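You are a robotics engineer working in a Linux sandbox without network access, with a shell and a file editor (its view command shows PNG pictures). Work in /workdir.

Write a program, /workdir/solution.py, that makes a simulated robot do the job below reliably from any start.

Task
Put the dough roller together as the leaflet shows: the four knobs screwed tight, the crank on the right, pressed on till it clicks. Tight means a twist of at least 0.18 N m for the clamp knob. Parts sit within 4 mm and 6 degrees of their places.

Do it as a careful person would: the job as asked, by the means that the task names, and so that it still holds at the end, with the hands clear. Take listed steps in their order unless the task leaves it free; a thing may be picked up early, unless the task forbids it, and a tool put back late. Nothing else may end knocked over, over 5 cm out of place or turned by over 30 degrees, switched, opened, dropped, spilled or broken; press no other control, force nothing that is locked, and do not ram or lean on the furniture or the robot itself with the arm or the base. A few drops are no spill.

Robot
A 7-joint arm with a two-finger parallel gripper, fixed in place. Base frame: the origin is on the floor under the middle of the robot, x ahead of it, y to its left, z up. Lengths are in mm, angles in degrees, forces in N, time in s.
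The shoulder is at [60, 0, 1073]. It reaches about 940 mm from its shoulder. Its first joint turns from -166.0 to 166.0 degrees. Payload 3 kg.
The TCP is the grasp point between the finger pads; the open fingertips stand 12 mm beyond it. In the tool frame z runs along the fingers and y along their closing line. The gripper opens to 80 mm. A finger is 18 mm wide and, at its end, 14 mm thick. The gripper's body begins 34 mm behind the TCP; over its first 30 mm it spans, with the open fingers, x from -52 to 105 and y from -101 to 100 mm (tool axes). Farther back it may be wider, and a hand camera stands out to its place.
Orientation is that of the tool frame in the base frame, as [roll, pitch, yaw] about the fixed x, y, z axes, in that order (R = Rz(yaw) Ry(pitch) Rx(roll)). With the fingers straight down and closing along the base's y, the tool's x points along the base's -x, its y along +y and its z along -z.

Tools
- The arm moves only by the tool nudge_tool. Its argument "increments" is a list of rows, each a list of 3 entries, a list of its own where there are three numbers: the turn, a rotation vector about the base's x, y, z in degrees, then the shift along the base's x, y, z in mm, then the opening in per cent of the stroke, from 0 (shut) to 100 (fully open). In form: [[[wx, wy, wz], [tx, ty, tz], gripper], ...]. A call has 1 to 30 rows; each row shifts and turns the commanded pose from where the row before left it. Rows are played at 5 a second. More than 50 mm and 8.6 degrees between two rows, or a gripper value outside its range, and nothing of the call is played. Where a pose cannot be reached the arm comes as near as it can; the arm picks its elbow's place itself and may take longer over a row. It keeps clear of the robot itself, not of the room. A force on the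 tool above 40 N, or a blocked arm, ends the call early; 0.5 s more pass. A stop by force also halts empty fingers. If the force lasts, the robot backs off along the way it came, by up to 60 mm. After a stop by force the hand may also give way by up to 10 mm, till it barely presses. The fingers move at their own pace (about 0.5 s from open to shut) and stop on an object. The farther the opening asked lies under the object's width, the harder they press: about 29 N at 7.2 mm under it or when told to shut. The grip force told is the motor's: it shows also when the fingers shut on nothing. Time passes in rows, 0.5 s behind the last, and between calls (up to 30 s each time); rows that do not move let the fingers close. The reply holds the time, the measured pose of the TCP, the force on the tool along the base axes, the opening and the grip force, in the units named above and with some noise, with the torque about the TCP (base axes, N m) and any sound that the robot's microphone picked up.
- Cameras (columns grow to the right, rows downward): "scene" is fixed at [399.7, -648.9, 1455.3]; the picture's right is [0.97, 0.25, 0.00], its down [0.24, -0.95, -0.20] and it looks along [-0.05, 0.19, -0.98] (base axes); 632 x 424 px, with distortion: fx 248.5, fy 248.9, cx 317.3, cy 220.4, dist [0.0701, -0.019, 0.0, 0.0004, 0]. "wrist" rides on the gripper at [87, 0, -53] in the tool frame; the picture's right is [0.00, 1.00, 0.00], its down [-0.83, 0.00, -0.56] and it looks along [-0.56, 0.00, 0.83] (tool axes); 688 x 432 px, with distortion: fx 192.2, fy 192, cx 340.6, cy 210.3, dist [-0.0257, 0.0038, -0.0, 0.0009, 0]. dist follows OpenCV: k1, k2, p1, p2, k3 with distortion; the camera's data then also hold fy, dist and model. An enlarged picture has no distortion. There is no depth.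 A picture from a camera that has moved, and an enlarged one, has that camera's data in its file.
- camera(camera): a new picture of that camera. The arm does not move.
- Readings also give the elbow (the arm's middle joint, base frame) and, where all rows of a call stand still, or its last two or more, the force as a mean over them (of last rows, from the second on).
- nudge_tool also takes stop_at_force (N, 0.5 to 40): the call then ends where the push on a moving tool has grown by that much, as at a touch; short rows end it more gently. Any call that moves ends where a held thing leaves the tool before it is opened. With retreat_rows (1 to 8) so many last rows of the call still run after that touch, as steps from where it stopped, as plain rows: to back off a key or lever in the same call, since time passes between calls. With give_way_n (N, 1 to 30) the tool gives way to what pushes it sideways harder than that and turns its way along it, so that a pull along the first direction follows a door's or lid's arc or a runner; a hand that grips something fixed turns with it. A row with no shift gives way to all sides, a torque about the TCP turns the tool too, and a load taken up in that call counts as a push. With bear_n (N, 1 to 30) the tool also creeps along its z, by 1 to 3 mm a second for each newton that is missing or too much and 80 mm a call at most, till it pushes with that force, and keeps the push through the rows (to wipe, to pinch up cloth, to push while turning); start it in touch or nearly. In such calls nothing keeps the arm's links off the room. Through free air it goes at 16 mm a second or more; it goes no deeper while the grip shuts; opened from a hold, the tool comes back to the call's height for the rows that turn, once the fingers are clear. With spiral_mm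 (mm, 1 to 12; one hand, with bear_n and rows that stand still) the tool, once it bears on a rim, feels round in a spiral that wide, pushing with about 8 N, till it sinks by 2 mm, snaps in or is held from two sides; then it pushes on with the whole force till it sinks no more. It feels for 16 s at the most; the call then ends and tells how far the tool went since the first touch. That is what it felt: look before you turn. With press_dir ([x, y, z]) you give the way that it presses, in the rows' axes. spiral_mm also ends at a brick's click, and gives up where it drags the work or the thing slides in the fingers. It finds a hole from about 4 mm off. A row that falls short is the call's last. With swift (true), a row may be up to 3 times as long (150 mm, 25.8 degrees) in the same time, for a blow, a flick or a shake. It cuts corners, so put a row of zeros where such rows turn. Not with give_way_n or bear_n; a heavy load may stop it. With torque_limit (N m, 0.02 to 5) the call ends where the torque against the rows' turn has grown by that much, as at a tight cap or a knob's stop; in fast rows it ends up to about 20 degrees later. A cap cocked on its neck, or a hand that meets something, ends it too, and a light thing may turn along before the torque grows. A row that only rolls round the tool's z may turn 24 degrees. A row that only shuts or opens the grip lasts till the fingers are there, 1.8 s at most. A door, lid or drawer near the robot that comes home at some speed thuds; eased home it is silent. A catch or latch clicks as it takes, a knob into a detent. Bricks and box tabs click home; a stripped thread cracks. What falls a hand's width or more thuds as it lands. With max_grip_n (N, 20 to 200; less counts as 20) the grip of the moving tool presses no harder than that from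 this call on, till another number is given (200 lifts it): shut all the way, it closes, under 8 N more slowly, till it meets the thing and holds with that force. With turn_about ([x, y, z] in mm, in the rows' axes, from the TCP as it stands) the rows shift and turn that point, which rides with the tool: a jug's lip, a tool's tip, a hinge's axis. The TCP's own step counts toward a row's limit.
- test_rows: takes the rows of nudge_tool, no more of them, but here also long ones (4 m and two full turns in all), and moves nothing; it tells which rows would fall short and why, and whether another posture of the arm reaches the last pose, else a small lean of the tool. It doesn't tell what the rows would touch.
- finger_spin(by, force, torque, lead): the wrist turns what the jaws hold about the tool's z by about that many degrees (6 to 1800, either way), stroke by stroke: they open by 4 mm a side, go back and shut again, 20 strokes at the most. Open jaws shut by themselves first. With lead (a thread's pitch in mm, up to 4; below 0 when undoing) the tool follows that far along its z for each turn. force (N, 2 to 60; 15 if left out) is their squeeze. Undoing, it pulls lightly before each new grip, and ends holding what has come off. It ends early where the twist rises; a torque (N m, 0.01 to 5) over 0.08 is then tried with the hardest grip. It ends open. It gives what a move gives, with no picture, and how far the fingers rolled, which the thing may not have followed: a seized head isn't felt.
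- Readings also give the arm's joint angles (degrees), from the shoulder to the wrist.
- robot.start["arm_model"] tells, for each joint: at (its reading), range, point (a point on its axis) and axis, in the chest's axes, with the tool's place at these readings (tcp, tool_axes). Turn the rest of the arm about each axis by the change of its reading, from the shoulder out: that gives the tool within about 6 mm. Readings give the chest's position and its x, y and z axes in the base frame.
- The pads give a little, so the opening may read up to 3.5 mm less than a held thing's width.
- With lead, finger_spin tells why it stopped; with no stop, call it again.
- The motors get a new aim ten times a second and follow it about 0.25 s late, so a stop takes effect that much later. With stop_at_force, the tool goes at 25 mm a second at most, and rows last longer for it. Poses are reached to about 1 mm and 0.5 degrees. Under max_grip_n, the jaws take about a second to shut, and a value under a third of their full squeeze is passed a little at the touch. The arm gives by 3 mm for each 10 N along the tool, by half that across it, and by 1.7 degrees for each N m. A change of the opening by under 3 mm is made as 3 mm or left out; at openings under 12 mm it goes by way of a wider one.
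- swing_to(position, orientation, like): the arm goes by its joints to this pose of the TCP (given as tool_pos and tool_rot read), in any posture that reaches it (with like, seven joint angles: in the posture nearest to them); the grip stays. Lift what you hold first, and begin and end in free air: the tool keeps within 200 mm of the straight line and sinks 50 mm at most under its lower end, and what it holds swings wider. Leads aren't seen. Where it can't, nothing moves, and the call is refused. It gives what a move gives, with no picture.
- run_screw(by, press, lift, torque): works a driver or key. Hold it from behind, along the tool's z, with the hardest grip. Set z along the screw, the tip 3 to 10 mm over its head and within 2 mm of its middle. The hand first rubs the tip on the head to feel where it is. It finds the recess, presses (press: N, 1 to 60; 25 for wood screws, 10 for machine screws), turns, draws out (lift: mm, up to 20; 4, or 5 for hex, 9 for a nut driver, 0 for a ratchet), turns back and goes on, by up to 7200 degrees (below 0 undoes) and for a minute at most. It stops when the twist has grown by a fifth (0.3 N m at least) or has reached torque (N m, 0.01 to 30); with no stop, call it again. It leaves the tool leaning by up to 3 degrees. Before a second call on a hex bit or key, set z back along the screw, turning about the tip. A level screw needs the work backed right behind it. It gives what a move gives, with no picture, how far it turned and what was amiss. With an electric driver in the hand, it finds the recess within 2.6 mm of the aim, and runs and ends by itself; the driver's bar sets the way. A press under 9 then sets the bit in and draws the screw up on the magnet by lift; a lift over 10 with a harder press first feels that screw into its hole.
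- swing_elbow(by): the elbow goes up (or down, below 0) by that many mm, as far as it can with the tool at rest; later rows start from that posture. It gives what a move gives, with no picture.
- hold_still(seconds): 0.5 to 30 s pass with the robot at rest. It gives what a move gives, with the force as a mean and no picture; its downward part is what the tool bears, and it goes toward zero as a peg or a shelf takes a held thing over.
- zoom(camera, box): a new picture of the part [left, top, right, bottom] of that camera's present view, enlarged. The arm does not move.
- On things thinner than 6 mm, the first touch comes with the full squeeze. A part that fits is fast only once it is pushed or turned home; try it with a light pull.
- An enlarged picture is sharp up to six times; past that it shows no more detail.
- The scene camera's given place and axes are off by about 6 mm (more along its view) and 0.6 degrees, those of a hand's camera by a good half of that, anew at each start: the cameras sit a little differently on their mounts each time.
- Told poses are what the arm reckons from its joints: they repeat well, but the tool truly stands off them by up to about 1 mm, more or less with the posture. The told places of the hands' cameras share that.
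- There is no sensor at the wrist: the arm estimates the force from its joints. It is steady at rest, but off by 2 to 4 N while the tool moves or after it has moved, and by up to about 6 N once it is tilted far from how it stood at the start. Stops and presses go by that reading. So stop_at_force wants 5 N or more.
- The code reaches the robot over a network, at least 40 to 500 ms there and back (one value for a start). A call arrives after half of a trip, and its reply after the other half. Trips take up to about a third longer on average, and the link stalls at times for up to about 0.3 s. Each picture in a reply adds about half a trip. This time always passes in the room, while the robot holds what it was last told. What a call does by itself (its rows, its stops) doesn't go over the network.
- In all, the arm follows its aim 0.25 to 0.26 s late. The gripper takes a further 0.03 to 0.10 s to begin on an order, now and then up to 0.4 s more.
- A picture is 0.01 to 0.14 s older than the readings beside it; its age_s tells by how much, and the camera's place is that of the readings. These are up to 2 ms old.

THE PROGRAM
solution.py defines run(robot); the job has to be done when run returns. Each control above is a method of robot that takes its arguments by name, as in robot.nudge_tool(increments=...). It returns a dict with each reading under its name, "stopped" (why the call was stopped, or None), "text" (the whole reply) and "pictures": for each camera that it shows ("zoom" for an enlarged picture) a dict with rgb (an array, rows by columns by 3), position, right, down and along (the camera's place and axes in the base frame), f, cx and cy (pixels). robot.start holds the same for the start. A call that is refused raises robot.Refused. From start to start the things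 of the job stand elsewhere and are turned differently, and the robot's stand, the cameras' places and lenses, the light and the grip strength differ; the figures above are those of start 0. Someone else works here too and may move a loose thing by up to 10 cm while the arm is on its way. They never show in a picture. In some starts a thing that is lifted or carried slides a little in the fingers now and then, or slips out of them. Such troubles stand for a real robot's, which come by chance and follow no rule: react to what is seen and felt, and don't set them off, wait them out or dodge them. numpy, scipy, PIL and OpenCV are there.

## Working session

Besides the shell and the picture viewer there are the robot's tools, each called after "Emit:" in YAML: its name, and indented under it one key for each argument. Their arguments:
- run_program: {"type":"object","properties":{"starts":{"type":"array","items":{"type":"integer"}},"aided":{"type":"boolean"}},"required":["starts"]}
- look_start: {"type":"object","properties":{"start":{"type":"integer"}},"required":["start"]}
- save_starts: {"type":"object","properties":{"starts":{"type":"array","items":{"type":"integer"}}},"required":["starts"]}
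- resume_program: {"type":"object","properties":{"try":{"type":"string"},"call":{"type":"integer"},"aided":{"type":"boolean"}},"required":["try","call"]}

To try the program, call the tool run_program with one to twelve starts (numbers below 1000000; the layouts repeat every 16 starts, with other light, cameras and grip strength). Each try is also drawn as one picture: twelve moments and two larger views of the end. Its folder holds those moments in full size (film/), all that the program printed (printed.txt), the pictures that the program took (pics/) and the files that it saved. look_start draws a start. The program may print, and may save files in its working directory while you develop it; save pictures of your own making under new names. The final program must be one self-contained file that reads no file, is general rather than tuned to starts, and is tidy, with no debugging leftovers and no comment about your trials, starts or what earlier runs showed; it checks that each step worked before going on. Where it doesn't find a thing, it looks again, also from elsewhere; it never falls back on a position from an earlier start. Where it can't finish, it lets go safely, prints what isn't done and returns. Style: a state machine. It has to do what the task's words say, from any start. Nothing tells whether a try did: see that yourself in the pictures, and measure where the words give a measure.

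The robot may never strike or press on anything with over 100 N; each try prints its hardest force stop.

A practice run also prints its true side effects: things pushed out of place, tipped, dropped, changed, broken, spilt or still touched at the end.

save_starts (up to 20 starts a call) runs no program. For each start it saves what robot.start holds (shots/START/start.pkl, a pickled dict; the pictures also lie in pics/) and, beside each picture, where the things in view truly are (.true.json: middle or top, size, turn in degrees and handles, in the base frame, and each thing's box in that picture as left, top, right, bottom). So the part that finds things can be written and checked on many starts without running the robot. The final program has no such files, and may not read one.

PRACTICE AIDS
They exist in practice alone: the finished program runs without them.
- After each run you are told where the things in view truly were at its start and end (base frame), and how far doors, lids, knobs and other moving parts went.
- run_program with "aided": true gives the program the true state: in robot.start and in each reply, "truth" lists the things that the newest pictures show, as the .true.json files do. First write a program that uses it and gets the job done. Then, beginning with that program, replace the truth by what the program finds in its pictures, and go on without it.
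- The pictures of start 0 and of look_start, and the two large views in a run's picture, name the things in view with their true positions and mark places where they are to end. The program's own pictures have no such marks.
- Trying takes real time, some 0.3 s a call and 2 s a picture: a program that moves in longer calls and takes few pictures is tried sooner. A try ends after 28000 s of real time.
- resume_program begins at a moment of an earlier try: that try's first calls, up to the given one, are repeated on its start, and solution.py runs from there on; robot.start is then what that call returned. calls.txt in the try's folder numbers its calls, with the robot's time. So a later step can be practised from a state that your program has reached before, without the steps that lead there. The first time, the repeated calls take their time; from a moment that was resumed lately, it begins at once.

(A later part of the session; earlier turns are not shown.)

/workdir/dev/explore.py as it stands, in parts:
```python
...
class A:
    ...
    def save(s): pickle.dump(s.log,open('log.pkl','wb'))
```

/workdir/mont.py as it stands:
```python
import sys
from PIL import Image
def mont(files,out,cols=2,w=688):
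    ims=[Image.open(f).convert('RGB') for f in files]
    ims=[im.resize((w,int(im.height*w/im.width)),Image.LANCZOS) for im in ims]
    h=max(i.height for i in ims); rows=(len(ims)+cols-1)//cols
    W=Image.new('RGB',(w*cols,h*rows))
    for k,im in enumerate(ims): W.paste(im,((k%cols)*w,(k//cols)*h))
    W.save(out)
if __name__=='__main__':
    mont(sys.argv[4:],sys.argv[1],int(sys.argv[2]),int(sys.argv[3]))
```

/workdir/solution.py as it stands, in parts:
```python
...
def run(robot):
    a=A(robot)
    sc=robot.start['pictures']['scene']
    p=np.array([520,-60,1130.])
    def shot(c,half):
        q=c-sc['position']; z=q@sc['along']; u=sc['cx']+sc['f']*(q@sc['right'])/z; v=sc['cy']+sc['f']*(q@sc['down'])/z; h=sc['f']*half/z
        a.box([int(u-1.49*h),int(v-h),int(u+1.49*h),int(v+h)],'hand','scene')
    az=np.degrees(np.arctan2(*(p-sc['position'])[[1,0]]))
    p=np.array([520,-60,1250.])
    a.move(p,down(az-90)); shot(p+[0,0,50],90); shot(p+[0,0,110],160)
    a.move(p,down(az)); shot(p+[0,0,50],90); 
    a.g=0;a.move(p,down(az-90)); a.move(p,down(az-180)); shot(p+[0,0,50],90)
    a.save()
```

View /workdir/pics/m.png

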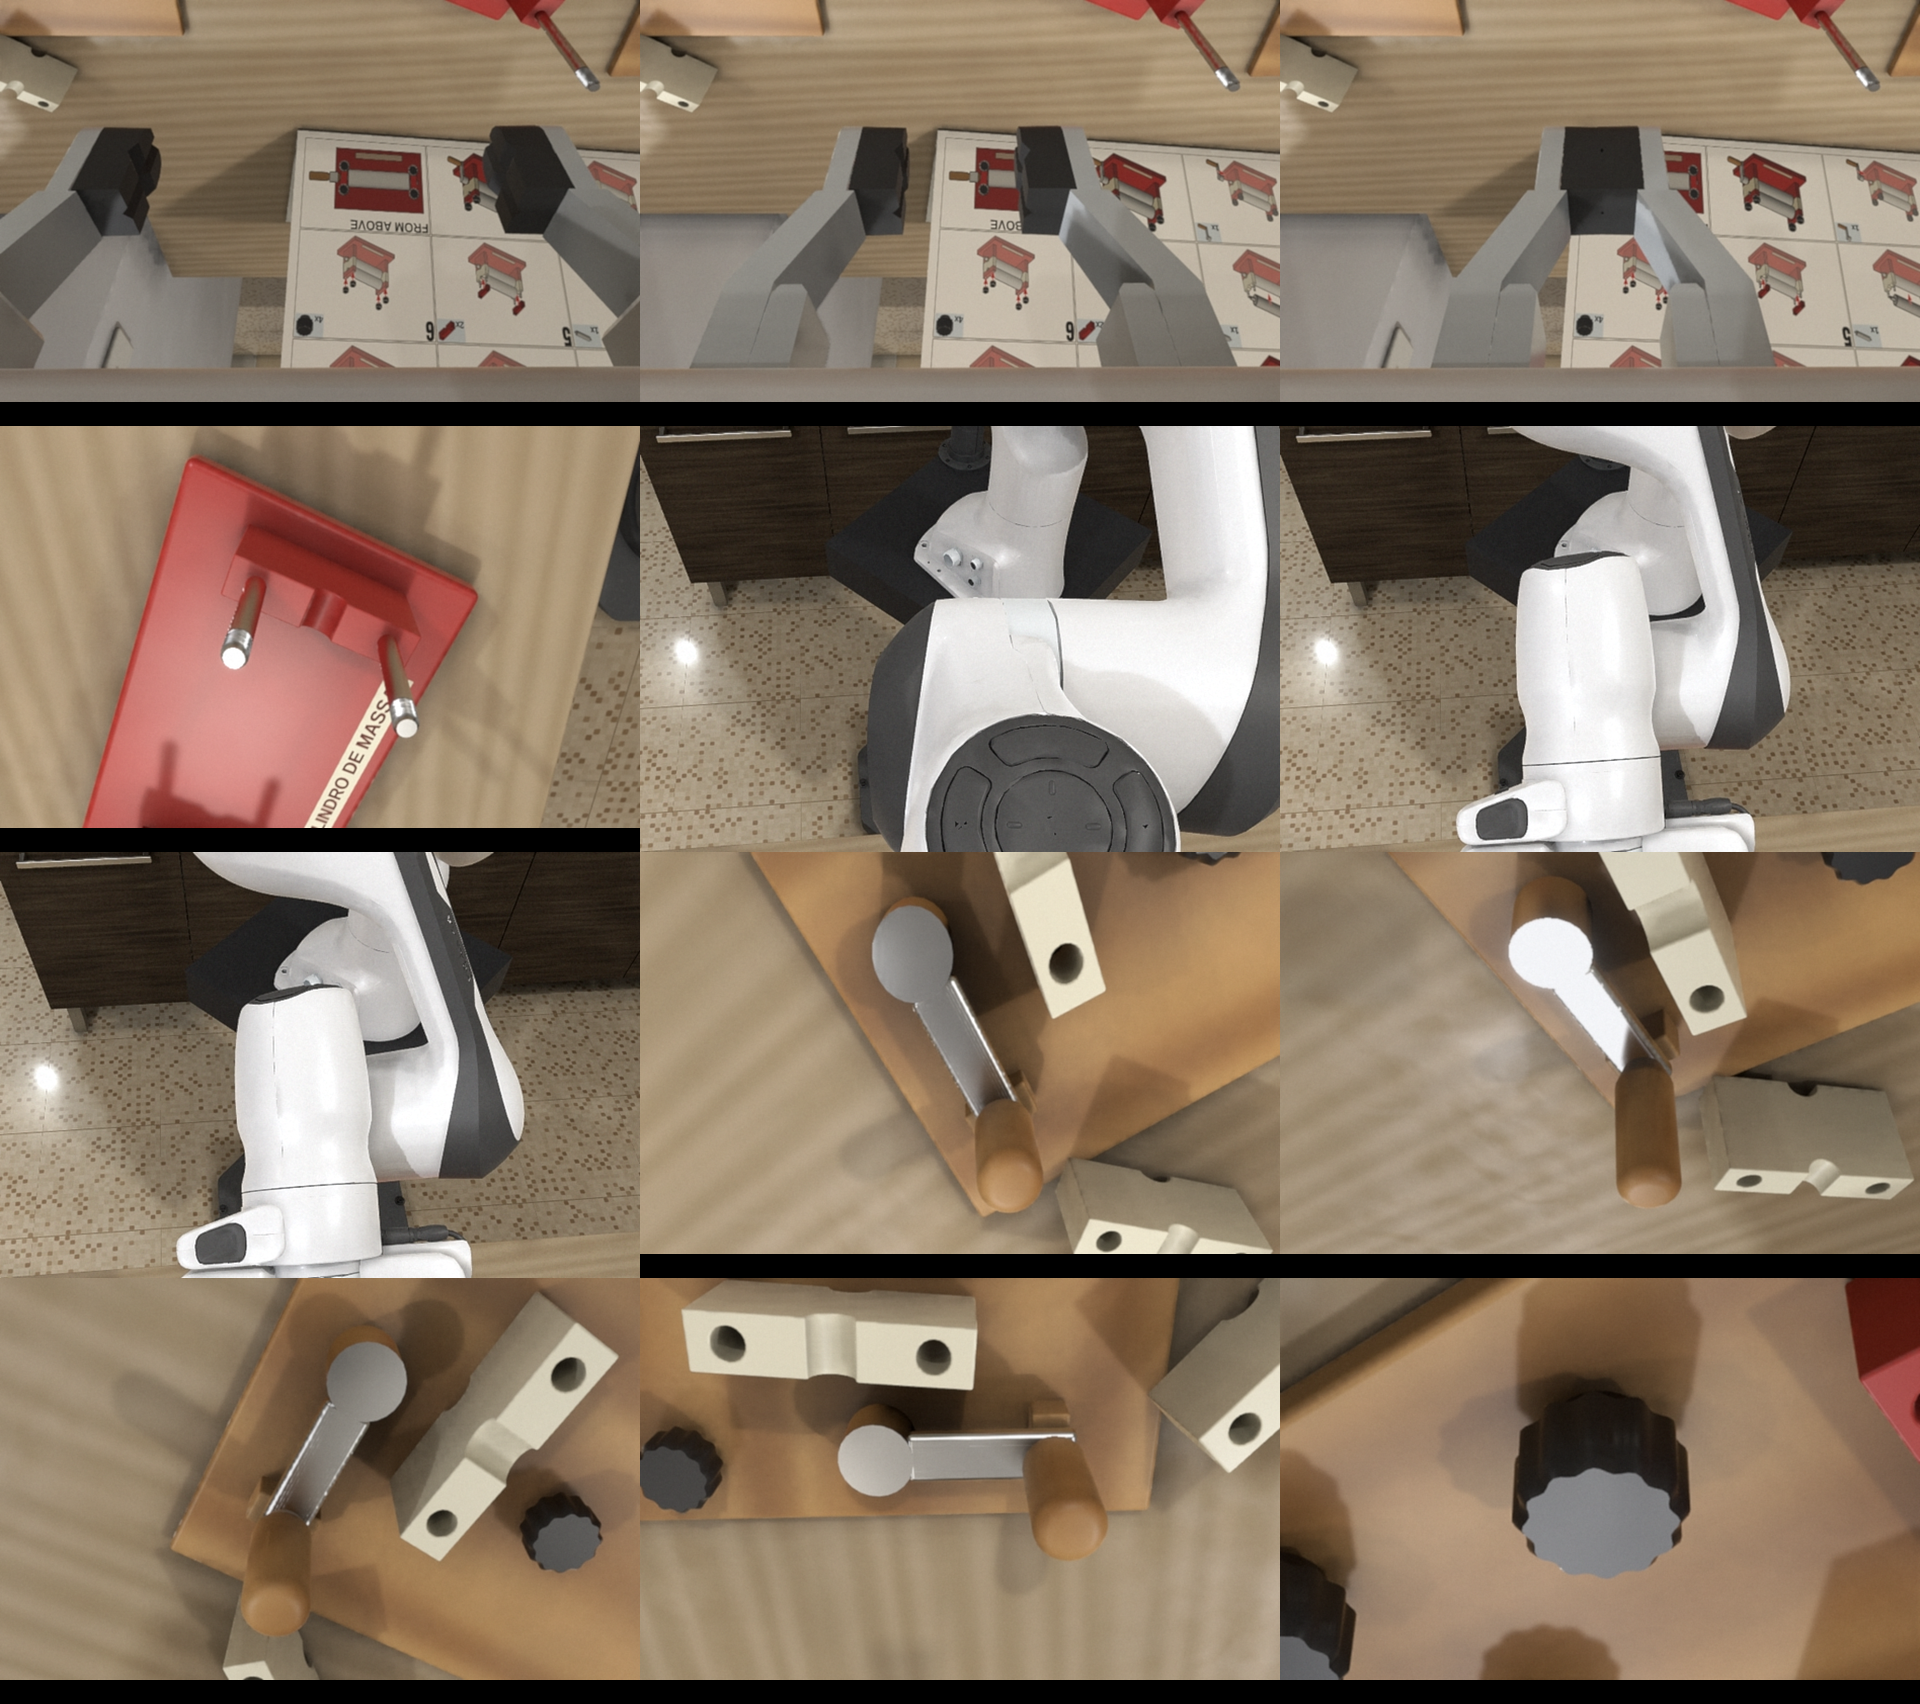

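```bash
cd /workdir && sed -i 's/p=np.array(\[520,-60,1250.\])/p=np.array([520,-60,1150.])/; s/int(v-h),int(u+1.49/max(0,int(v-h)),int(u+1.49/' solution.py && cat > dev/handview.py <<'EOF'
import pickle,glob,cv2,numpy as np,sys
sys.path.insert(0,'/workdir')
from PIL import Image
from mont import mont
from scipy.spatial.transform import Rotation as Rot
L=pickle.load(open(sorted(glob.glob('runs/*start10'))[-1]+'/log.pkl','rb'))
for i,l in enumerate(L):
    P=l['pic']; im=cv2.resize(P['rgb'],None,fx=1.5,fy=1.5,interpolation=cv2.INTER_CUBIC)
    R=Rot.from_euler('xyz',l['rot'],degrees=True).as_matrix()
    st=10 if i!=1 else 20
    for a in range(-120,121,st):
      for z in range(-260,21,st):
        q=R@([a,0,z] if i<2 or i==3 else [0,a,z])+l['p']-P['position']; d=q@P['along']
        u=(P['cx']+P['f']*(q@P['right'])/d)*1.5; v=(P['cy']+P['f']*(q@P['down'])/d)*1.5
        cv2.circle(im,(int(u),int(v)),3 if (a%50==0 and z%50==0) else 1,(255,0,0) if (a==0 or z==0) else (0,200,0),-1)
    Image.fromarray(im).save(f'pics/e{i}.png')
mont([f'pics/e{i}.png' for i in range(4)],'pics/m.png',2,800)
EOF
sed -i 's/a.move(p,down(az-90)); a.move(p,down(az-180)); shot/a.move(p,down(az-90)); shot/; s/a.move(p,down(az-90)); shot(p+\[0,0,50\],90); shot/a.move(p,down(az-90)); shot(p+[0,0,50],100); shot/' solution.py; cat solution.py
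```

```text
import sys; sys.path.insert(0,'/workdir/dev')
from explore import *
def run(robot):
    a=A(robot)
    sc=robot.start['pictures']['scene']
    p=np.array([520,-60,1130.])
    def shot(c,half):
        q=c-sc['position']; z=q@sc['along']; u=sc['cx']+sc['f']*(q@sc['right'])/z; v=sc['cy']+sc['f']*(q@sc['down'])/z; h=sc['f']*half/z
        a.box([int(u-1.49*h),max(0,int(v-h)),int(u+1.49*h),int(v+h)],'hand','scene')
    az=np.degrees(np.arctan2(*(p-sc['position'])[[1,0]]))
    p=np.array([520,-60,1150.])
    a.move(p,down(az-90)); shot(p+[0,0,50],100); shot(p+[0,0,110],160)
    a.move(p,down(az)); shot(p+[0,0,50],90); 
    a.g=0;a.move(p,down(az-90)); shot(p+[0,0,50],90)
    a.save()
```

Emit:
run_program:
  starts: [10]
  aided: true

```text
start 10: the program ran to its end; ended at 8 s after 7 calls; force stops 0; side effects: none; picture: runs/006_start10/film.png
truly, at the start (base frame, mm): roller frame middle [347.0, 467.0, 812.0], turned -50.0 degrees; drive roller middle [177.0, 647.0, 768.0], turned -54.0 degrees; plain roller middle [123.0, 706.0, 768.0], turned -54.0 degrees; tall bearing block middle [567.0, 317.0, 769.0], turned -22.0 degrees; top bearing block middle [445.0, 262.0, 758.0], turned -45.0 degrees; tall bearing block middle [609.0, 390.0, 761.0], turned 56.0 degrees; top bearing block middle [464.0, 228.0, 758.0], turned 142.0 degrees; clamp knob middle [481.0, 170.0, 758.0], turned -49.0 degrees; clamp knob middle [534.0, 124.0, 758.0], turned -45.0 degrees; clamp knob middle [588.0, 245.0, 758.0], turned 126.0 degrees; clamp knob middle [661.0, 181.0, 750.0], turned -45.0 degrees; crank middle [638.0, 235.0, 784.0], turned 45.0 degrees; parts board middle [544.0, 248.0, 751.0], turned -45.0 degrees
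truly, at the end (base frame, mm): roller frame middle [347.0, 467.0, 812.0], turned -50.0 degrees; drive roller middle [177.0, 647.0, 768.0], turned -54.0 degrees; plain roller middle [123.0, 706.0, 768.0], turned -54.0 degrees; tall bearing block middle [567.0, 317.0, 769.0], turned -22.0 degrees; top bearing block middle [445.0, 262.0, 758.0], turned -45.0 degrees; tall bearing block middle [609.0, 390.0, 761.0], turned 56.0 degrees; top bearing block middle [464.0, 228.0, 758.0], turned 142.0 degrees; clamp knob middle [481.0, 170.0, 758.0], turned -49.0 degrees; clamp knob middle [534.0, 124.0, 758.0], turned -45.0 degrees; clamp knob middle [588.0, 245.0, 758.0], turned 126.0 degrees; clamp knob middle [661.0, 181.0, 750.0], turned -45.0 degrees; crank middle [638.0, 235.0, 784.0], turned 45.0 degrees
move [ 520.  -60. 1150.] err [ 0.  -0.1  0.6] 0.1 [-3.0, -17.3, -4.0, 125.5, -1.2, 71.7, 8.7] 1.4 None
move [ 520.  -60. 1150.] err [-0.5 -0.5 -0.4] 0.3 [7.9, -17.7, -13.8, 125.4, -4.4, 72.0, -78.8] 4.7 None
move [ 520.  -60. 1150.] err [ 0.  -0.7  0. ] 0.5 [-3.4, -17.2, -3.5, 125.4, -1.5, 71.8, 9.2] 7.9 None
```

```bash
cd /workdir && python3 dev/handview.py
```

```text
(no output)
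```

View /workdir/pics/m.png

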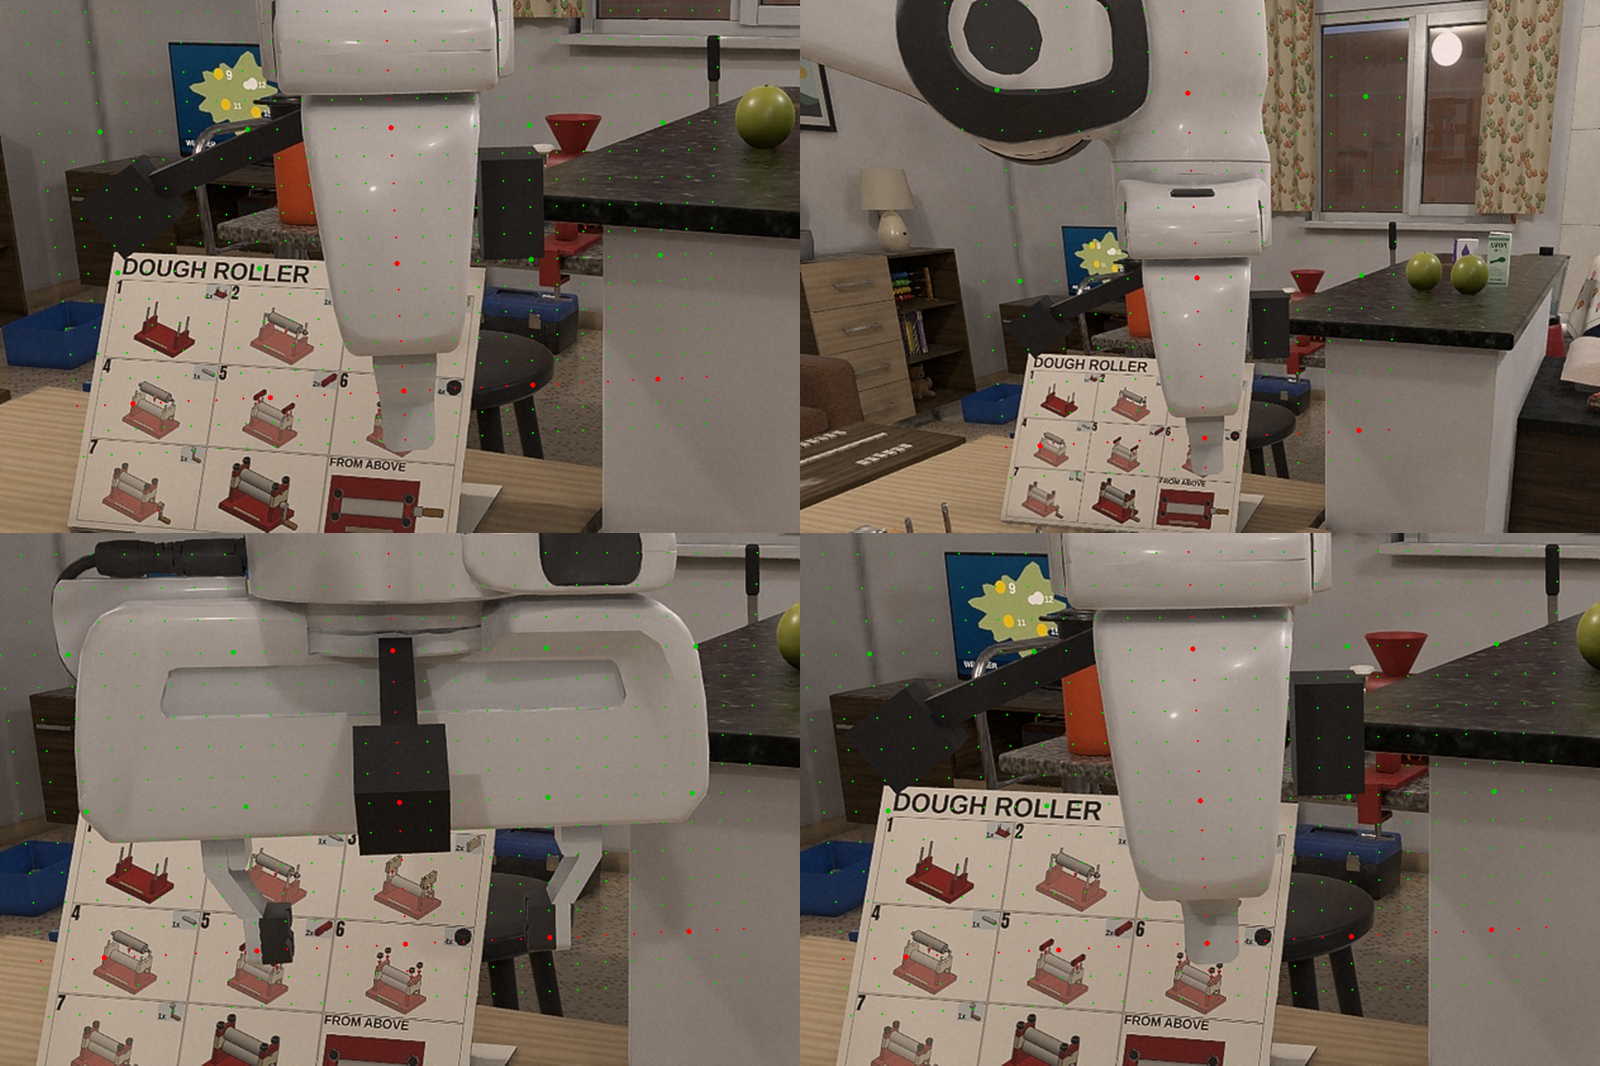

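```bash
mkdir -p /workdir/src && cd /workdir && cat > src/a_geometry.py <<'EOF'
import itertools

import cv2
import numpy as np
from scipy.spatial.transform import Rotation

# --------------------------------------------------------------------------
# Poses (4 x 4 matrices; mm and degrees)
# --------------------------------------------------------------------------

X, Y, Z = np.eye(3)


def unit(v):
    return np.asarray(v, float) / np.linalg.norm(v)


def turn(axis, degrees):
    return Rotation.from_rotvec(np.asarray(axis, float) * degrees, degrees=True).as_matrix()


def rotvec(R):
    return Rotation.from_matrix(R).as_rotvec(degrees=True)


def pose(p=(0, 0, 0), R=np.eye(3)):
    T = np.eye(4)
    T[:3, :3], T[:3, 3] = R, p
    return T


def inv(T):
    return pose(-T[:3, :3].T @ T[:3, 3], T[:3, :3].T)


def apply(T, P):
    return np.asarray(P, float) @ T[:3, :3].T + T[:3, 3]


def shifted(T, d):
    return pose(T[:3, 3] + d, T[:3, :3])


def heading(v):
    return np.degrees(np.arctan2(v[1], v[0]))


def angle_between(a, b):
    return np.degrees(np.arccos(np.clip(unit(a) @ unit(b), -1, 1)))


def swing(a, b):
    """The least rotation that takes direction a to direction b."""
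    axis = np.cross(a, b)
    return turn(unit(axis), angle_between(a, b)) if np.linalg.norm(axis) > 1e-9 else np.eye(3)


def ring(count):
    a = (np.arange(count) + 0.5) * 2 * np.pi / count
    return np.cos(a)[:, None], np.sin(a)[:, None]


def spread(lo, hi, step):
    count = max(1, int(round(abs(hi - lo) / step)))
    return lo + (np.arange(count) + 0.5) * (hi - lo) / count


# --------------------------------------------------------------------------
# Shapes: solids to hide and bump into, edges to fit, skin to match in colour
# --------------------------------------------------------------------------

class Shape:
    def __init__(self, name, step=3.0):
        self.name, self.step = name, step
        self.boxes, self.cylinders, self.flanks = [], [], []
        self.edges = np.zeros((0, 14))      # point, tangent, two face normals, weight, group
        self.skin = np.zeros((0, 7))        # point, normal, colour

    def add_edges(self, P, T, n1, n2, weight):
        rows = np.zeros((len(P), 14))
        rows[:, :3], rows[:, 3:6], rows[:, 6:9], rows[:, 9:12], rows[:, 12] = P, T, n1, n2, weight
        rows[:, 13] = self.edges[-1, 13] + 1 if len(self.edges) else 0
        self.edges = np.vstack([self.edges, rows])

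    def add_skin(self, P, N, colour):
        rows = np.zeros((len(P), 7))
        rows[:, :3], rows[:, 3:6], rows[:, 6] = P, N, colour
        self.skin = np.vstack([self.skin, rows])

    def line(self, a, b, n1, n2, weight=1.0):
        a, b = np.array(a, float), np.array(b, float)
        s = spread(0, 1, self.step / np.linalg.norm(b - a))[:, None]
        self.add_edges(a + s * (b - a), unit(b - a), n1, n2, weight)

    def circle(self, centre, normal, radius, weight=1.0, rim=False, step=None):
        """A circle on a face; a rim is also seen from the side."""
        u = np.roll(np.abs(normal), 1)
        v = np.cross(normal, u)
        c, s = ring(int(2 * np.pi * radius / (step or self.step)) + 4)
        out = c * u + s * v
        self.add_edges(centre + radius * out, c * v - s * u, normal, out if rim else normal, weight)

    def box(self, lo, hi, colour=None, weight=1.0, foot=None):
        """A box; foot is the weight of its lowest edges if they differ."""
        ends = np.array([lo, hi], float)
        self.boxes.append(ends)
        for k, (i, j) in enumerate(((1, 2), (2, 0), (0, 1))):
            for a, b in itertools.product((0, 1), repeat=2):
                pts = ends.copy()
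                pts[:, i], pts[:, j] = ends[a, i], ends[b, j]
                w = foot if foot is not None and pts[1, 2] == ends[0, 2] else weight
                if w:
                    self.line(*pts, np.eye(3)[i] * (2 * a - 1), np.eye(3)[j] * (2 * b - 1), w)
            grid = np.array(list(itertools.product(spread(*ends[:, i], 2 * self.step),
                                                   spread(*ends[:, j], 2 * self.step))))
            for side in (0, 1):
                P = np.zeros((len(grid), 3))
                P[:, k], P[:, [i, j]] = ends[side, k], grid
                self.add_skin(P, np.eye(3)[k] * (2 * side - 1), -1 if colour is None else colour)

    def cylinder(self, a, b, radius, colour=None, weight=1.0, rims=(1.0, 1.0)):
        """A cylinder from a to b along one of the axes."""
        a, b = np.array(a, float), np.array(b, float)
        axis = unit(b - a)
        self.cylinders.append((a, b, radius))
        if weight:
            self.flanks.append((a, b, radius, weight))
        u = np.roll(np.abs(axis), 1)
        c, s = ring(max(6, int(np.pi * radius / self.step)))
        out = c * u + s * np.cross(axis, u)
        colour = -1 if colour is None else colour
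        for t in spread(0, 1, 2 * self.step / np.linalg.norm(b - a)):
            self.add_skin(a + t * (b - a) + radius * out, out, colour)
        for end, normal, w in ((a, -axis, rims[0]), (b, axis, rims[1])):
            for r in spread(0, radius, 1.5 * self.step):
                self.add_skin(end + r * out, normal, colour)
            if w:
                self.circle(end, normal, radius, w, rim=True)

    def cut(self, centre, axis, radius):
        """Takes the edges and the skin away where a round groove or hole runs."""
        def outside(P):
            return np.linalg.norm(np.cross(P[:, :3] - centre, axis), axis=1) > radius
        self.edges = self.edges[outside(self.edges)]
        self.skin[~outside(self.skin), 6] = -1

    def outline(self, eye):
        """Edge points that face the eye: points, tangents, weights, outward normals, groups."""
        E = self.edges
        look = eye - E[:, :3]
        look /= np.linalg.norm(look, axis=1)[:, None]
        f1, f2 = (look * E[:, 6:9]).sum(1), (look * E[:, 9:12]).sum(1)
        border = (f1 > 0.03) != (f2 > 0.03)
        out = np.where(border[:, None], E[:, 6:9] + E[:, 9:12], 0)
        rows = [np.c_[E[:, :6], E[:, 12] * np.where(border, 1, 0.7), out, E[:, 13]][np.maximum(f1, f2) > 0.03]]
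        for k, (a, b, radius, weight) in enumerate(self.flanks):
            axis = unit(b - a)
            d = eye - a - axis * ((eye - a) @ axis)
            far = np.linalg.norm(d)
            if far > 1.3 * radius:
                c = radius / far
                s = spread(0, 1, self.step / np.linalg.norm(b - a))[:, None]
                for side in (-1, 1):
                    n = (c * d + side * np.sqrt(1 - c * c) * np.cross(axis, d)) / far
                    rest = np.r_[axis, weight, n, -1 - k]
                    rows.append(np.c_[a + s * (b - a) + radius * n, np.tile(rest, (len(s), 1))])
        return np.vstack(rows)

    def hides(self, eye, P, grow):
        """Which points lie in or behind the solids, these grown by so much."""
        D = P - eye
        D = np.where(np.abs(D) < 1e-9, 1e-9, D)
        hidden = np.zeros(len(P), bool)
        for lo, hi in self.boxes:
            t0, t1 = (lo - grow - eye) / D, (hi + grow - eye) / D
            near, far = np.minimum(t0, t1).max(1), np.maximum(t0, t1).min(1)
            hidden |= (near < far) & (near < 1) & (far > 0)
        for a, b, radius in self.cylinders:
            length = np.linalg.norm(b - a)
            axis = (b - a) / length
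            e0, de = (eye - a) @ axis, D @ axis
            t0, t1 = (-grow - e0) / de, (length + grow - e0) / de
            o, d = eye - a - e0 * axis, D - de[:, None] * axis
            dd, od = (d * d).sum(1) + 1e-9, d @ o
            disc = od * od - dd * (o @ o - (radius + grow) ** 2)
            root = np.sqrt(np.maximum(disc, 0))
            near = np.maximum(np.minimum(t0, t1), (-od - root) / dd)
            far = np.minimum(np.maximum(t0, t1), (-od + root) / dd)
            hidden |= (disc > 0) & (near < far) & (near < 1) & (far > 0)
        return hidden

    def distance(self, P):
        """How far each point is from the solids; below zero inside."""
        best = np.full(len(P), np.inf)
        gaps = [np.maximum(lo - P, P - hi) for lo, hi in self.boxes]
        for a, b, radius in self.cylinders:
            length = np.linalg.norm(b - a)
            along = (P - a) @ (b - a) / length
            across = np.sqrt(np.maximum(((P - a) ** 2).sum(1) - along ** 2, 0))
            gaps.append(np.c_[across - radius, np.maximum(-along, along - length)])
        for g in gaps:
            best = np.minimum(best, np.linalg.norm(np.maximum(g, 0), axis=1) + np.minimum(g.max(1), 0))
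        return best
EOF
cat > dev/meas.py <<'EOF'
import sys,pickle; sys.path.insert(0,'/workdir'); sys.path.insert(0,'/workdir/src')
from a_geometry import *
from mont import mont
from PIL import Image
class V:
    def __init__(s,pic):
        s.rgb=pic['rgb']; R=np.c_[pic['right'],pic['down'],pic['along']]
        s.told=pose(pic['position'],Rotation.from_matrix(R).as_matrix()); s.cam=s.told
        s.f,s.c=pic['f'],np.array([pic['cx'],pic['cy']])
        s.lab=cv2.GaussianBlur(cv2.cvtColor(s.rgb.astype(np.float32)/255,cv2.COLOR_RGB2Lab)*np.float32([1,1.5,1.5]),(0,0),0.8)
    def proj(s,P):
        q=apply(inv(s.cam),P); return s.c+s.f*q[...,:2]/q[...,2:],q[...,2]
def match(v,shape,T,reach):
    eye=apply(inv(T),v.cam[:3,3]); E=shape.outline(eye); E=E[~shape.hides(eye,E[:,:3],-0.4)]
    P=apply(T,E[:,:3]); uv,z=v.proj(P); t=v.proj(P+E[:,3:6]@T[:3,:3].T*.1)[0]-uv; t/=np.linalg.norm(t,axis=1)[:,None]; n=np.c_[-t[:,1],t[:,0]]
    h,w=v.rgb.shape[:2]; ok=(uv>6).all(1)&(uv<[w-6,h-6]).all(1); E,P,uv,z,t,n=[a[ok] for a in (E,P,uv,z,t,n)]
    S=int(max(3,reach*v.f/z.mean())); s=np.arange(-S-1,S+1.1,0.5)
    pr=0
    for k in (-1.5,0,1.5):
        g=(uv[:,None]+s[None,:,None]*n[:,None]+k*t[:,None]).astype(np.float32)
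        pr=pr+cv2.remap(v.lab,g[...,0],g[...,1],cv2.INTER_LINEAR,borderMode=cv2.BORDER_REPLICATE)/3
    G=np.linalg.norm(pr[:,4:]-pr[:,:-4],axis=2); s=s[2:-2]
    pk=(G[:,1:-1]>=G[:,2:])&(G[:,1:-1]>G[:,:-2]); sc=pk*G[:,1:-1]*np.exp(-(s[1:-1]/S)**2)
    i=sc.argmax(1)+1; r=np.arange(len(i)); a,b,c=G[r,i-1],G[r,i],G[r,i+1]
    off=s[i]+0.25*(a-c)/np.minimum(a-2*b+c,-1e-6); wt=np.clip((b-1.5)/6,0,1)*(sc.max(1)>0)*E[:,6]
    q=apply(inv(v.cam),P); m=np.c_[n,-(n*q[:,:2]).sum(1)/z]@v.cam[:3,:3].T
    return dict(E=E,P=P,m=m,r=np.where(wt>0,off,0)*z/v.f,w=wt,uv=uv,hit=uv+off[:,None]*n)
def fit(views,shape,T,corr,free_cam,reaches=(6,4,3,2,1.5,1,1,1,1),prior=(0,0,0,0,0,0)):
    for reach in reaches:
        for v in views: v.cam=v.told@corr
        J=[];r=[];w=[]
        for v in views:
            M=match(v,shape,T,reach); m=M['m']; Rc=v.cam[:3,:3]
            J.append(np.c_[m,np.cross(M['P']-T[:3,3],m),-m@Rc*free_cam,-np.cross(M['P']-v.cam[:3,3],m)@Rc*free_cam]); r.append(M['r']); w.append(M['w'])
        J,r,w=np.vstack(J),np.concatenate(r),np.concatenate(w); d=np.zeros(12)
        for it in range(6):
            W=w/(1+((r-J@d)/(reach*.35))**2)**2
            d=np.linalg.solve(J.T@(J*W[:,None])+np.diag(np.r_[prior,[0]*6]+1e-3),J.T@(W*r))
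        T=pose(T[:3,3]+d[:3],Rotation.from_rotvec(d[3:6]).as_matrix()@T[:3,:3]); corr=corr@pose(d[6:9],Rotation.from_rotvec(d[9:]).as_matrix())
    for v in views: v.cam=v.told@corr
    print('pose',T[:3,3].round(2),Rotation.from_matrix(T[:3,:3]).as_euler('xyz',degrees=True).round(2),'corr',corr[:3,3].round(2),rotvec(corr[:3,:3]).round(2),'mad',np.median(np.abs(r[w>.3])).round(3))
    return T,corr
def report(views,shape,T,reach=1.5):
    Ms=[match(v,shape,T,reach) for v in views]
    E,m,r,w=[np.concatenate([M[k] for M in Ms]) for k in ('E','m','r','w')]; m=m@T[:3,:3]
    for g in np.unique(E[:,10]):
        k=(E[:,10]==g)&(w>0)
        if k.sum()<12: continue
        src=shape.edges[shape.edges[:,13]==g]
        if g<0: c=(shape.flanks[int(-1-g)][0]+shape.flanks[int(-1-g)][1])/2; rad=E[k,7:10]; kind='flank r=%.1f'%shape.flanks[int(-1-g)][2]
        else:
            c=src[:,:3].mean(0); curved=src[:,3:6].std(0).max()>.1; rad=(E[k,:3]-c); rr=np.linalg.norm(rad,axis=1); rad=rad/np.maximum(rr,1e-9)[:,None]*curved; kind='circle r=%.1f'%rr.mean() if curved else 'line '+'xyz'[np.abs(src[0,3:6]).argmax()]
        J=np.c_[m[k],(m[k]*rad).sum(1)]; d=np.zeros(4)
        for it in range(8):
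            W=w[k]/(1+((r[k]-J@d)/.4)**2); d=np.linalg.solve(J.T@(J*W[:,None])+np.eye(4)*.2,J.T@(W*r[k]))
        print(f'{kind:14s} {c.round(1)} n={k.sum()} -> {(c+d[:3]).round(1)} dr={d[3]:.2f} mad={np.median(np.abs(r[k]-J@d)):.2f}')
def draw(views,shape,T,out='pics/m.png',cols=2,w=900,reach=1.5):
    fs=[]
    for i,v in enumerate(views):
        im=cv2.resize(v.rgb,None,fx=2,fy=2,interpolation=cv2.INTER_CUBIC); M=match(v,shape,T,reach)
        for p in M['uv']: cv2.circle(im,tuple(np.round(p*2+.5).astype(int).tolist()),2,(0,255,0),-1)
        Image.fromarray(im).save(f'pics/d{i}.png'); fs.append(f'pics/d{i}.png')
    mont(fs,out,cols,w)
EOF
cat > dev/m1.py <<'EOF'
from meas import *
L=pickle.load(open('runs/004_start6/log.pkl','rb'))
s=Shape('frame')
s.box([-110,-70,0],[110,70,16],foot=.3)
for x in (-90,90):
    s.box([x-8,-38,16],[x+8,38,58])
    s.cut([x,0,58],X,7)
    for y in (-26,26): s.cylinder([x,y,58],[x,y,144],4,rims=(0,0),weight=.3); s.circle(np.array([x,y,144.]),Z,3.3,step=1)
for a,b in (((-60,-62),(60,-62)),((-60,-46),(60,-46)),((-60,-62),(-60,-46)),((60,-62),(60,-46))): s.line([*a,16],[*b,16],Z,Z)
T=pose([460,-390,740],turn(Z,-158))
vs=[V(l['pic']) for l in L[:12]]
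draw([vs[i] for i in (0,2,8,10)],s,T)
EOF
PYTHONPATH=dev python3 dev/m1.py
```

```text
Traceback (most recent call last):
  File "/workdir/dev/m1.py", line 1, in <module>
    from meas import *
  File "/workdir/dev/meas.py", line 2, in <module>
    from a_geometry import *
  File "/workdir/src/a_geometry.py", line 3, in <module>
    import cv2
ModuleNotFoundError: No module named 'cv2'
```

View /workdir/pics/m.png

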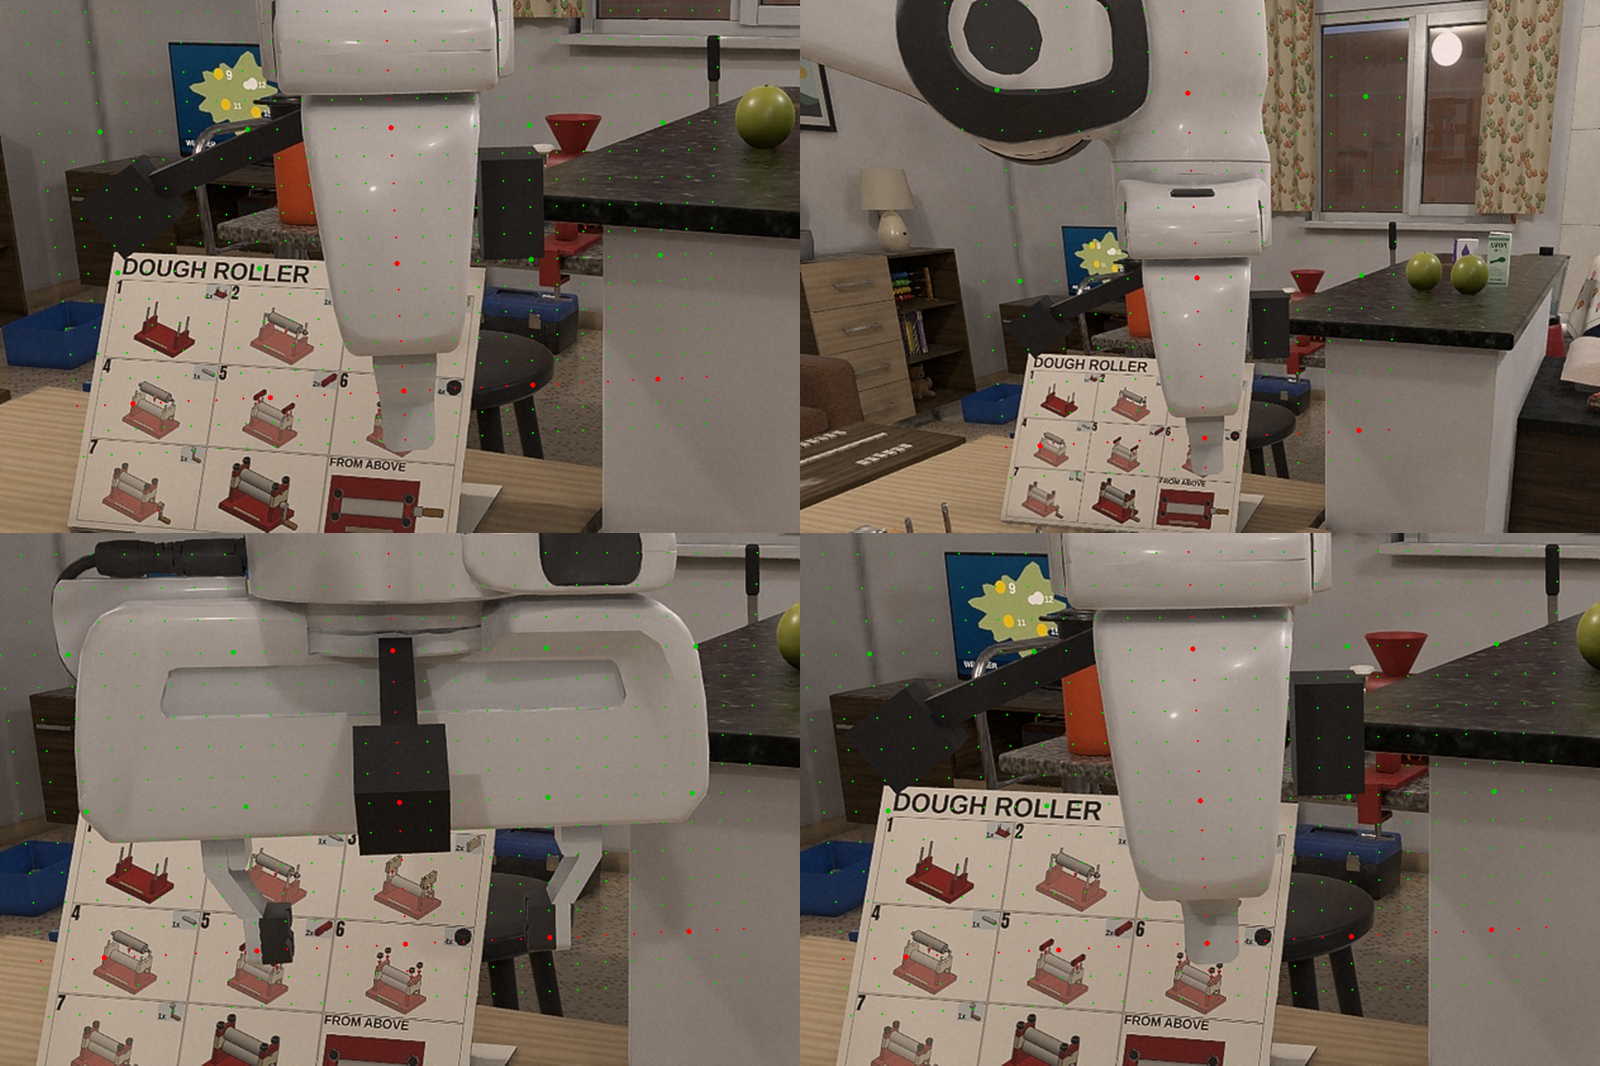

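```bash
cd /workdir && echo $PYTHONPATH && python3 dev/m1.py && echo ok
```

```text
ok
```

View /workdir/pics/m.png

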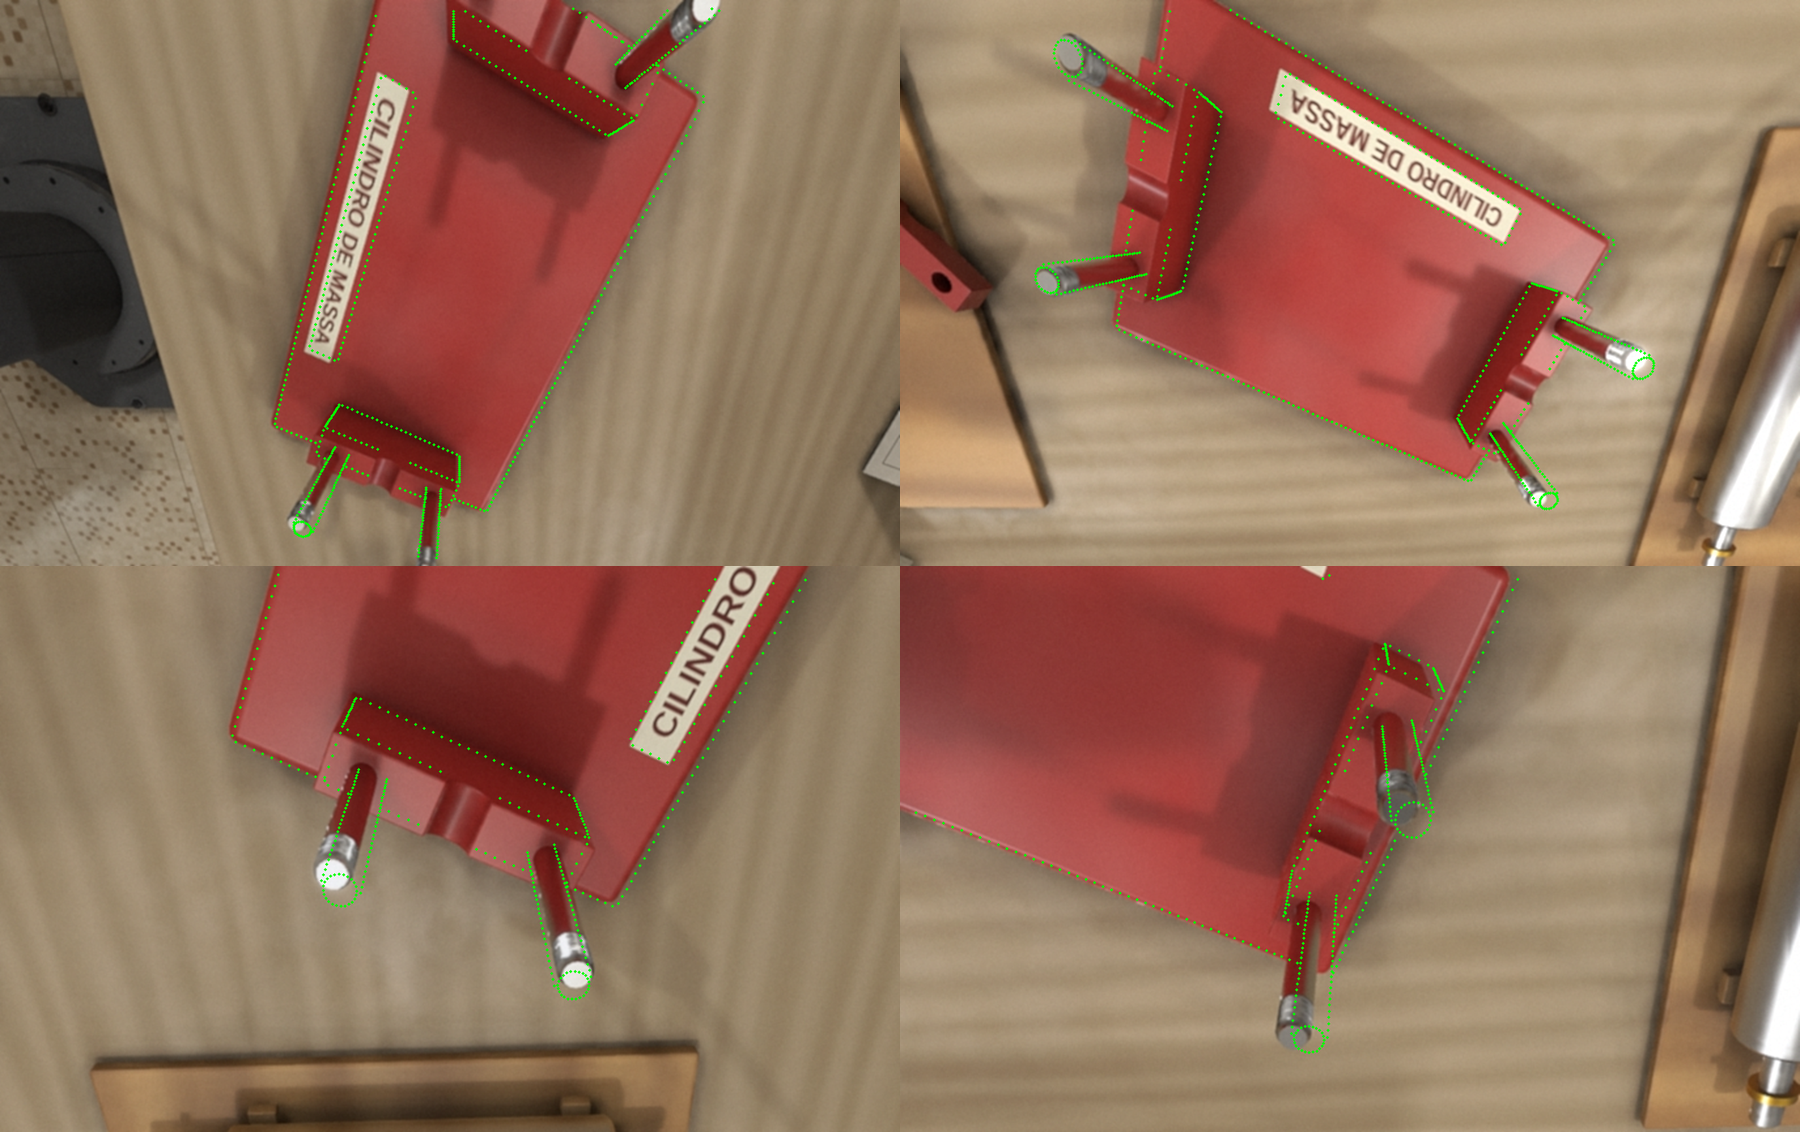

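```bash
cd /workdir && cat > dev/m1.py <<'EOF'
from meas import *
L=pickle.load(open('runs/004_start6/log.pkl','rb'))
def frame(H=68,W=90,ly=(-62,-46),lx=61,P=16):
    s=Shape('frame')
    s.box([-109.5,-69.5,0],[109.5,69.5,P-.5],foot=.3)
    for x in (-W,W):
        s.box([x-8,-38,P],[x+8,38,H])
        s.cut([x,0,H],X,7)
        for y in (-26,26): s.cylinder([x,y,H],[x,y,144],3.8,rims=(0,0),weight=.3); s.circle(np.array([x,y,144.]),Z,3.1,step=1)
    for a,b in (((-lx,ly[0]),(lx,ly[0])),((-lx,ly[1]),(lx,ly[1])),((-lx,ly[0]),(-lx,ly[1])),((lx,ly[0]),(lx,ly[1]))): s.line([*a,P],[*b,P],Z,Z)
    return s
s=frame()
T=pose([460,-390,740],turn(Z,-158))
vs=[V(l['pic']) for l in L[:12]]
T,corr=fit(vs,s,T,np.eye(4),1)
report(vs,s,T,2.5)
EOF
python3 dev/m1.py
```

```text
pose [ 459.28 -390.03  743.12] [-4.0000e-01  1.0000e-01 -1.5835e+02] corr [ 0.85  0.22 -0.  ] [-0.06 -0.02  0.36] mad 0.319
flank r=3.8    [ 90.  26. 106.] n=333 -> [ 89.   26.2 106. ] dr=-0.20 mad=0.51
flank r=3.8    [ 90. -26. 106.] n=305 -> [ 89.6 -26.3 106. ] dr=-0.06 mad=0.76
flank r=3.8    [-90.  26. 106.] n=477 -> [-88.9  26.2 106. ] dr=-0.13 mad=0.36
flank r=3.8    [-90. -26. 106.] n=337 -> [-90.1 -26.3 106. ] dr=0.11 mad=0.48
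line x         [  0.  -69.5   0. ] n=105 -> [ -0.  -69.7   0.8] dr=0.00 mad=0.07
line x         [  0.  -69.5  15.5] n=629 -> [  0.  -69.9  14.1] dr=0.00 mad=0.17
line x         [ 0.  69.5 15.5] n=738 -> [-0.  69.6 15.3] dr=0.00 mad=0.08
line y         [109.5  -0.    0. ] n=85 -> [109.6  -0.    0.8] dr=0.00 mad=0.12
line y         [-109.5   -0.    15.5] n=185 -> [-109.9    0.    15.1] dr=0.00 mad=0.22
line y         [109.5  -0.   15.5] n=193 -> [109.8  -0.   14.6] dr=0.00 mad=0.32
line x         [-90. -38.  16.] n=15 -> [-90.  -38.1  17. ] dr=0.00 mad=0.18
line x         [-90. -38.  68.] n=45 -> [-90.  -38.5  69.4] dr=0.00 mad=0.43
line x         [-90.  38.  68.] n=44 -> [-90.   37.8  70.4] dr=0.00 mad=0.19
line y         [-82.   0.  16.] n=257 -> [-80.2   0.   18.9] dr=0.00 mad=0.22
line y         [-98.   0.  68.] n=141 -> [-96.6  -0.   70.5] dr=0.00 mad=0.18
line y         [-82.   0.  68.] n=199 -> [-80.7  -0.   70.9] dr=0.00 mad=0.12
line z         [-98. -38.  42.] n=50 -> [-97.  -37.7  42. ] dr=0.00 mad=0.11
line z         [-98.  38.  42.] n=17 -> [-97.7  36.8  42. ] dr=0.00 mad=0.08
line z         [-82. -38.  42.] n=162 -> [-80.5 -37.9  42. ] dr=0.00 mad=0.14
line z         [-82.  38.  42.] n=186 -> [-80.8  37.5  42. ] dr=0.00 mad=0.14
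circle r=3.1   [-90. -26. 144.] n=94 -> [-89.8 -26.1 143.3] dr=-0.21 mad=0.79
circle r=3.1   [-90.  26. 144.] n=90 -> [-89.   26.  143.1] dr=-0.57 mad=0.79
line x         [ 90. -38.  16.] n=15 -> [ 90.  -38.   16.5] dr=0.00 mad=0.49
line x         [ 90. -38.  68.] n=39 -> [ 90.  -38.8  69.4] dr=0.00 mad=0.31
line x         [90. 38. 68.] n=39 -> [90.  37.5 69.4] dr=0.00 mad=0.20
line y         [82.  0. 16.] n=162 -> [80.1 -0.  18.5] dr=0.00 mad=0.34
line y         [98.  0. 16.] n=48 -> [95.9  0.  16.1] dr=0.00 mad=0.09
line y         [82.  0. 68.] n=148 -> [80.5 -0.  70.1] dr=0.00 mad=0.40
line y         [98.  0. 68.] n=103 -> [97.3  0.  68.5] dr=0.00 mad=0.45
line z         [ 82. -38.  42.] n=134 -> [ 80.4 -38.2  42. ] dr=0.00 mad=0.13
line z         [82. 38. 42.] n=121 -> [80.9 37.4 42. ] dr=0.00 mad=0.29
line z         [ 98. -38.  42.] n=66 -> [ 97.9 -38.   42. ] dr=0.00 mad=0.56
line z         [98. 38. 42.] n=44 -> [96.1 37.4 42. ] dr=0.00 mad=0.12
circle r=3.1   [ 90. -26. 144.] n=99 -> [ 90.  -26.1 144.9] dr=0.36 mad=0.44
circle r=3.1   [ 90.  26. 144.] n=81 -> [ 89.6  25.9 145. ] dr=-0.08 mad=0.40
line x         [  0. -62.  16.] n=405 -> [  0.  -61.5  17.7] dr=0.00 mad=0.14
line x         [  0. -46.  16.] n=417 -> [  0.  -47.   17.4] dr=0.00 mad=0.13
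line y         [-61. -54.  16.] n=46 -> [-60.5 -54.   17.5] dr=0.00 mad=0.16
line y         [ 61. -54.  16.] n=47 -> [ 60.2 -54.   17.4] dr=0.00 mad=0.12
```

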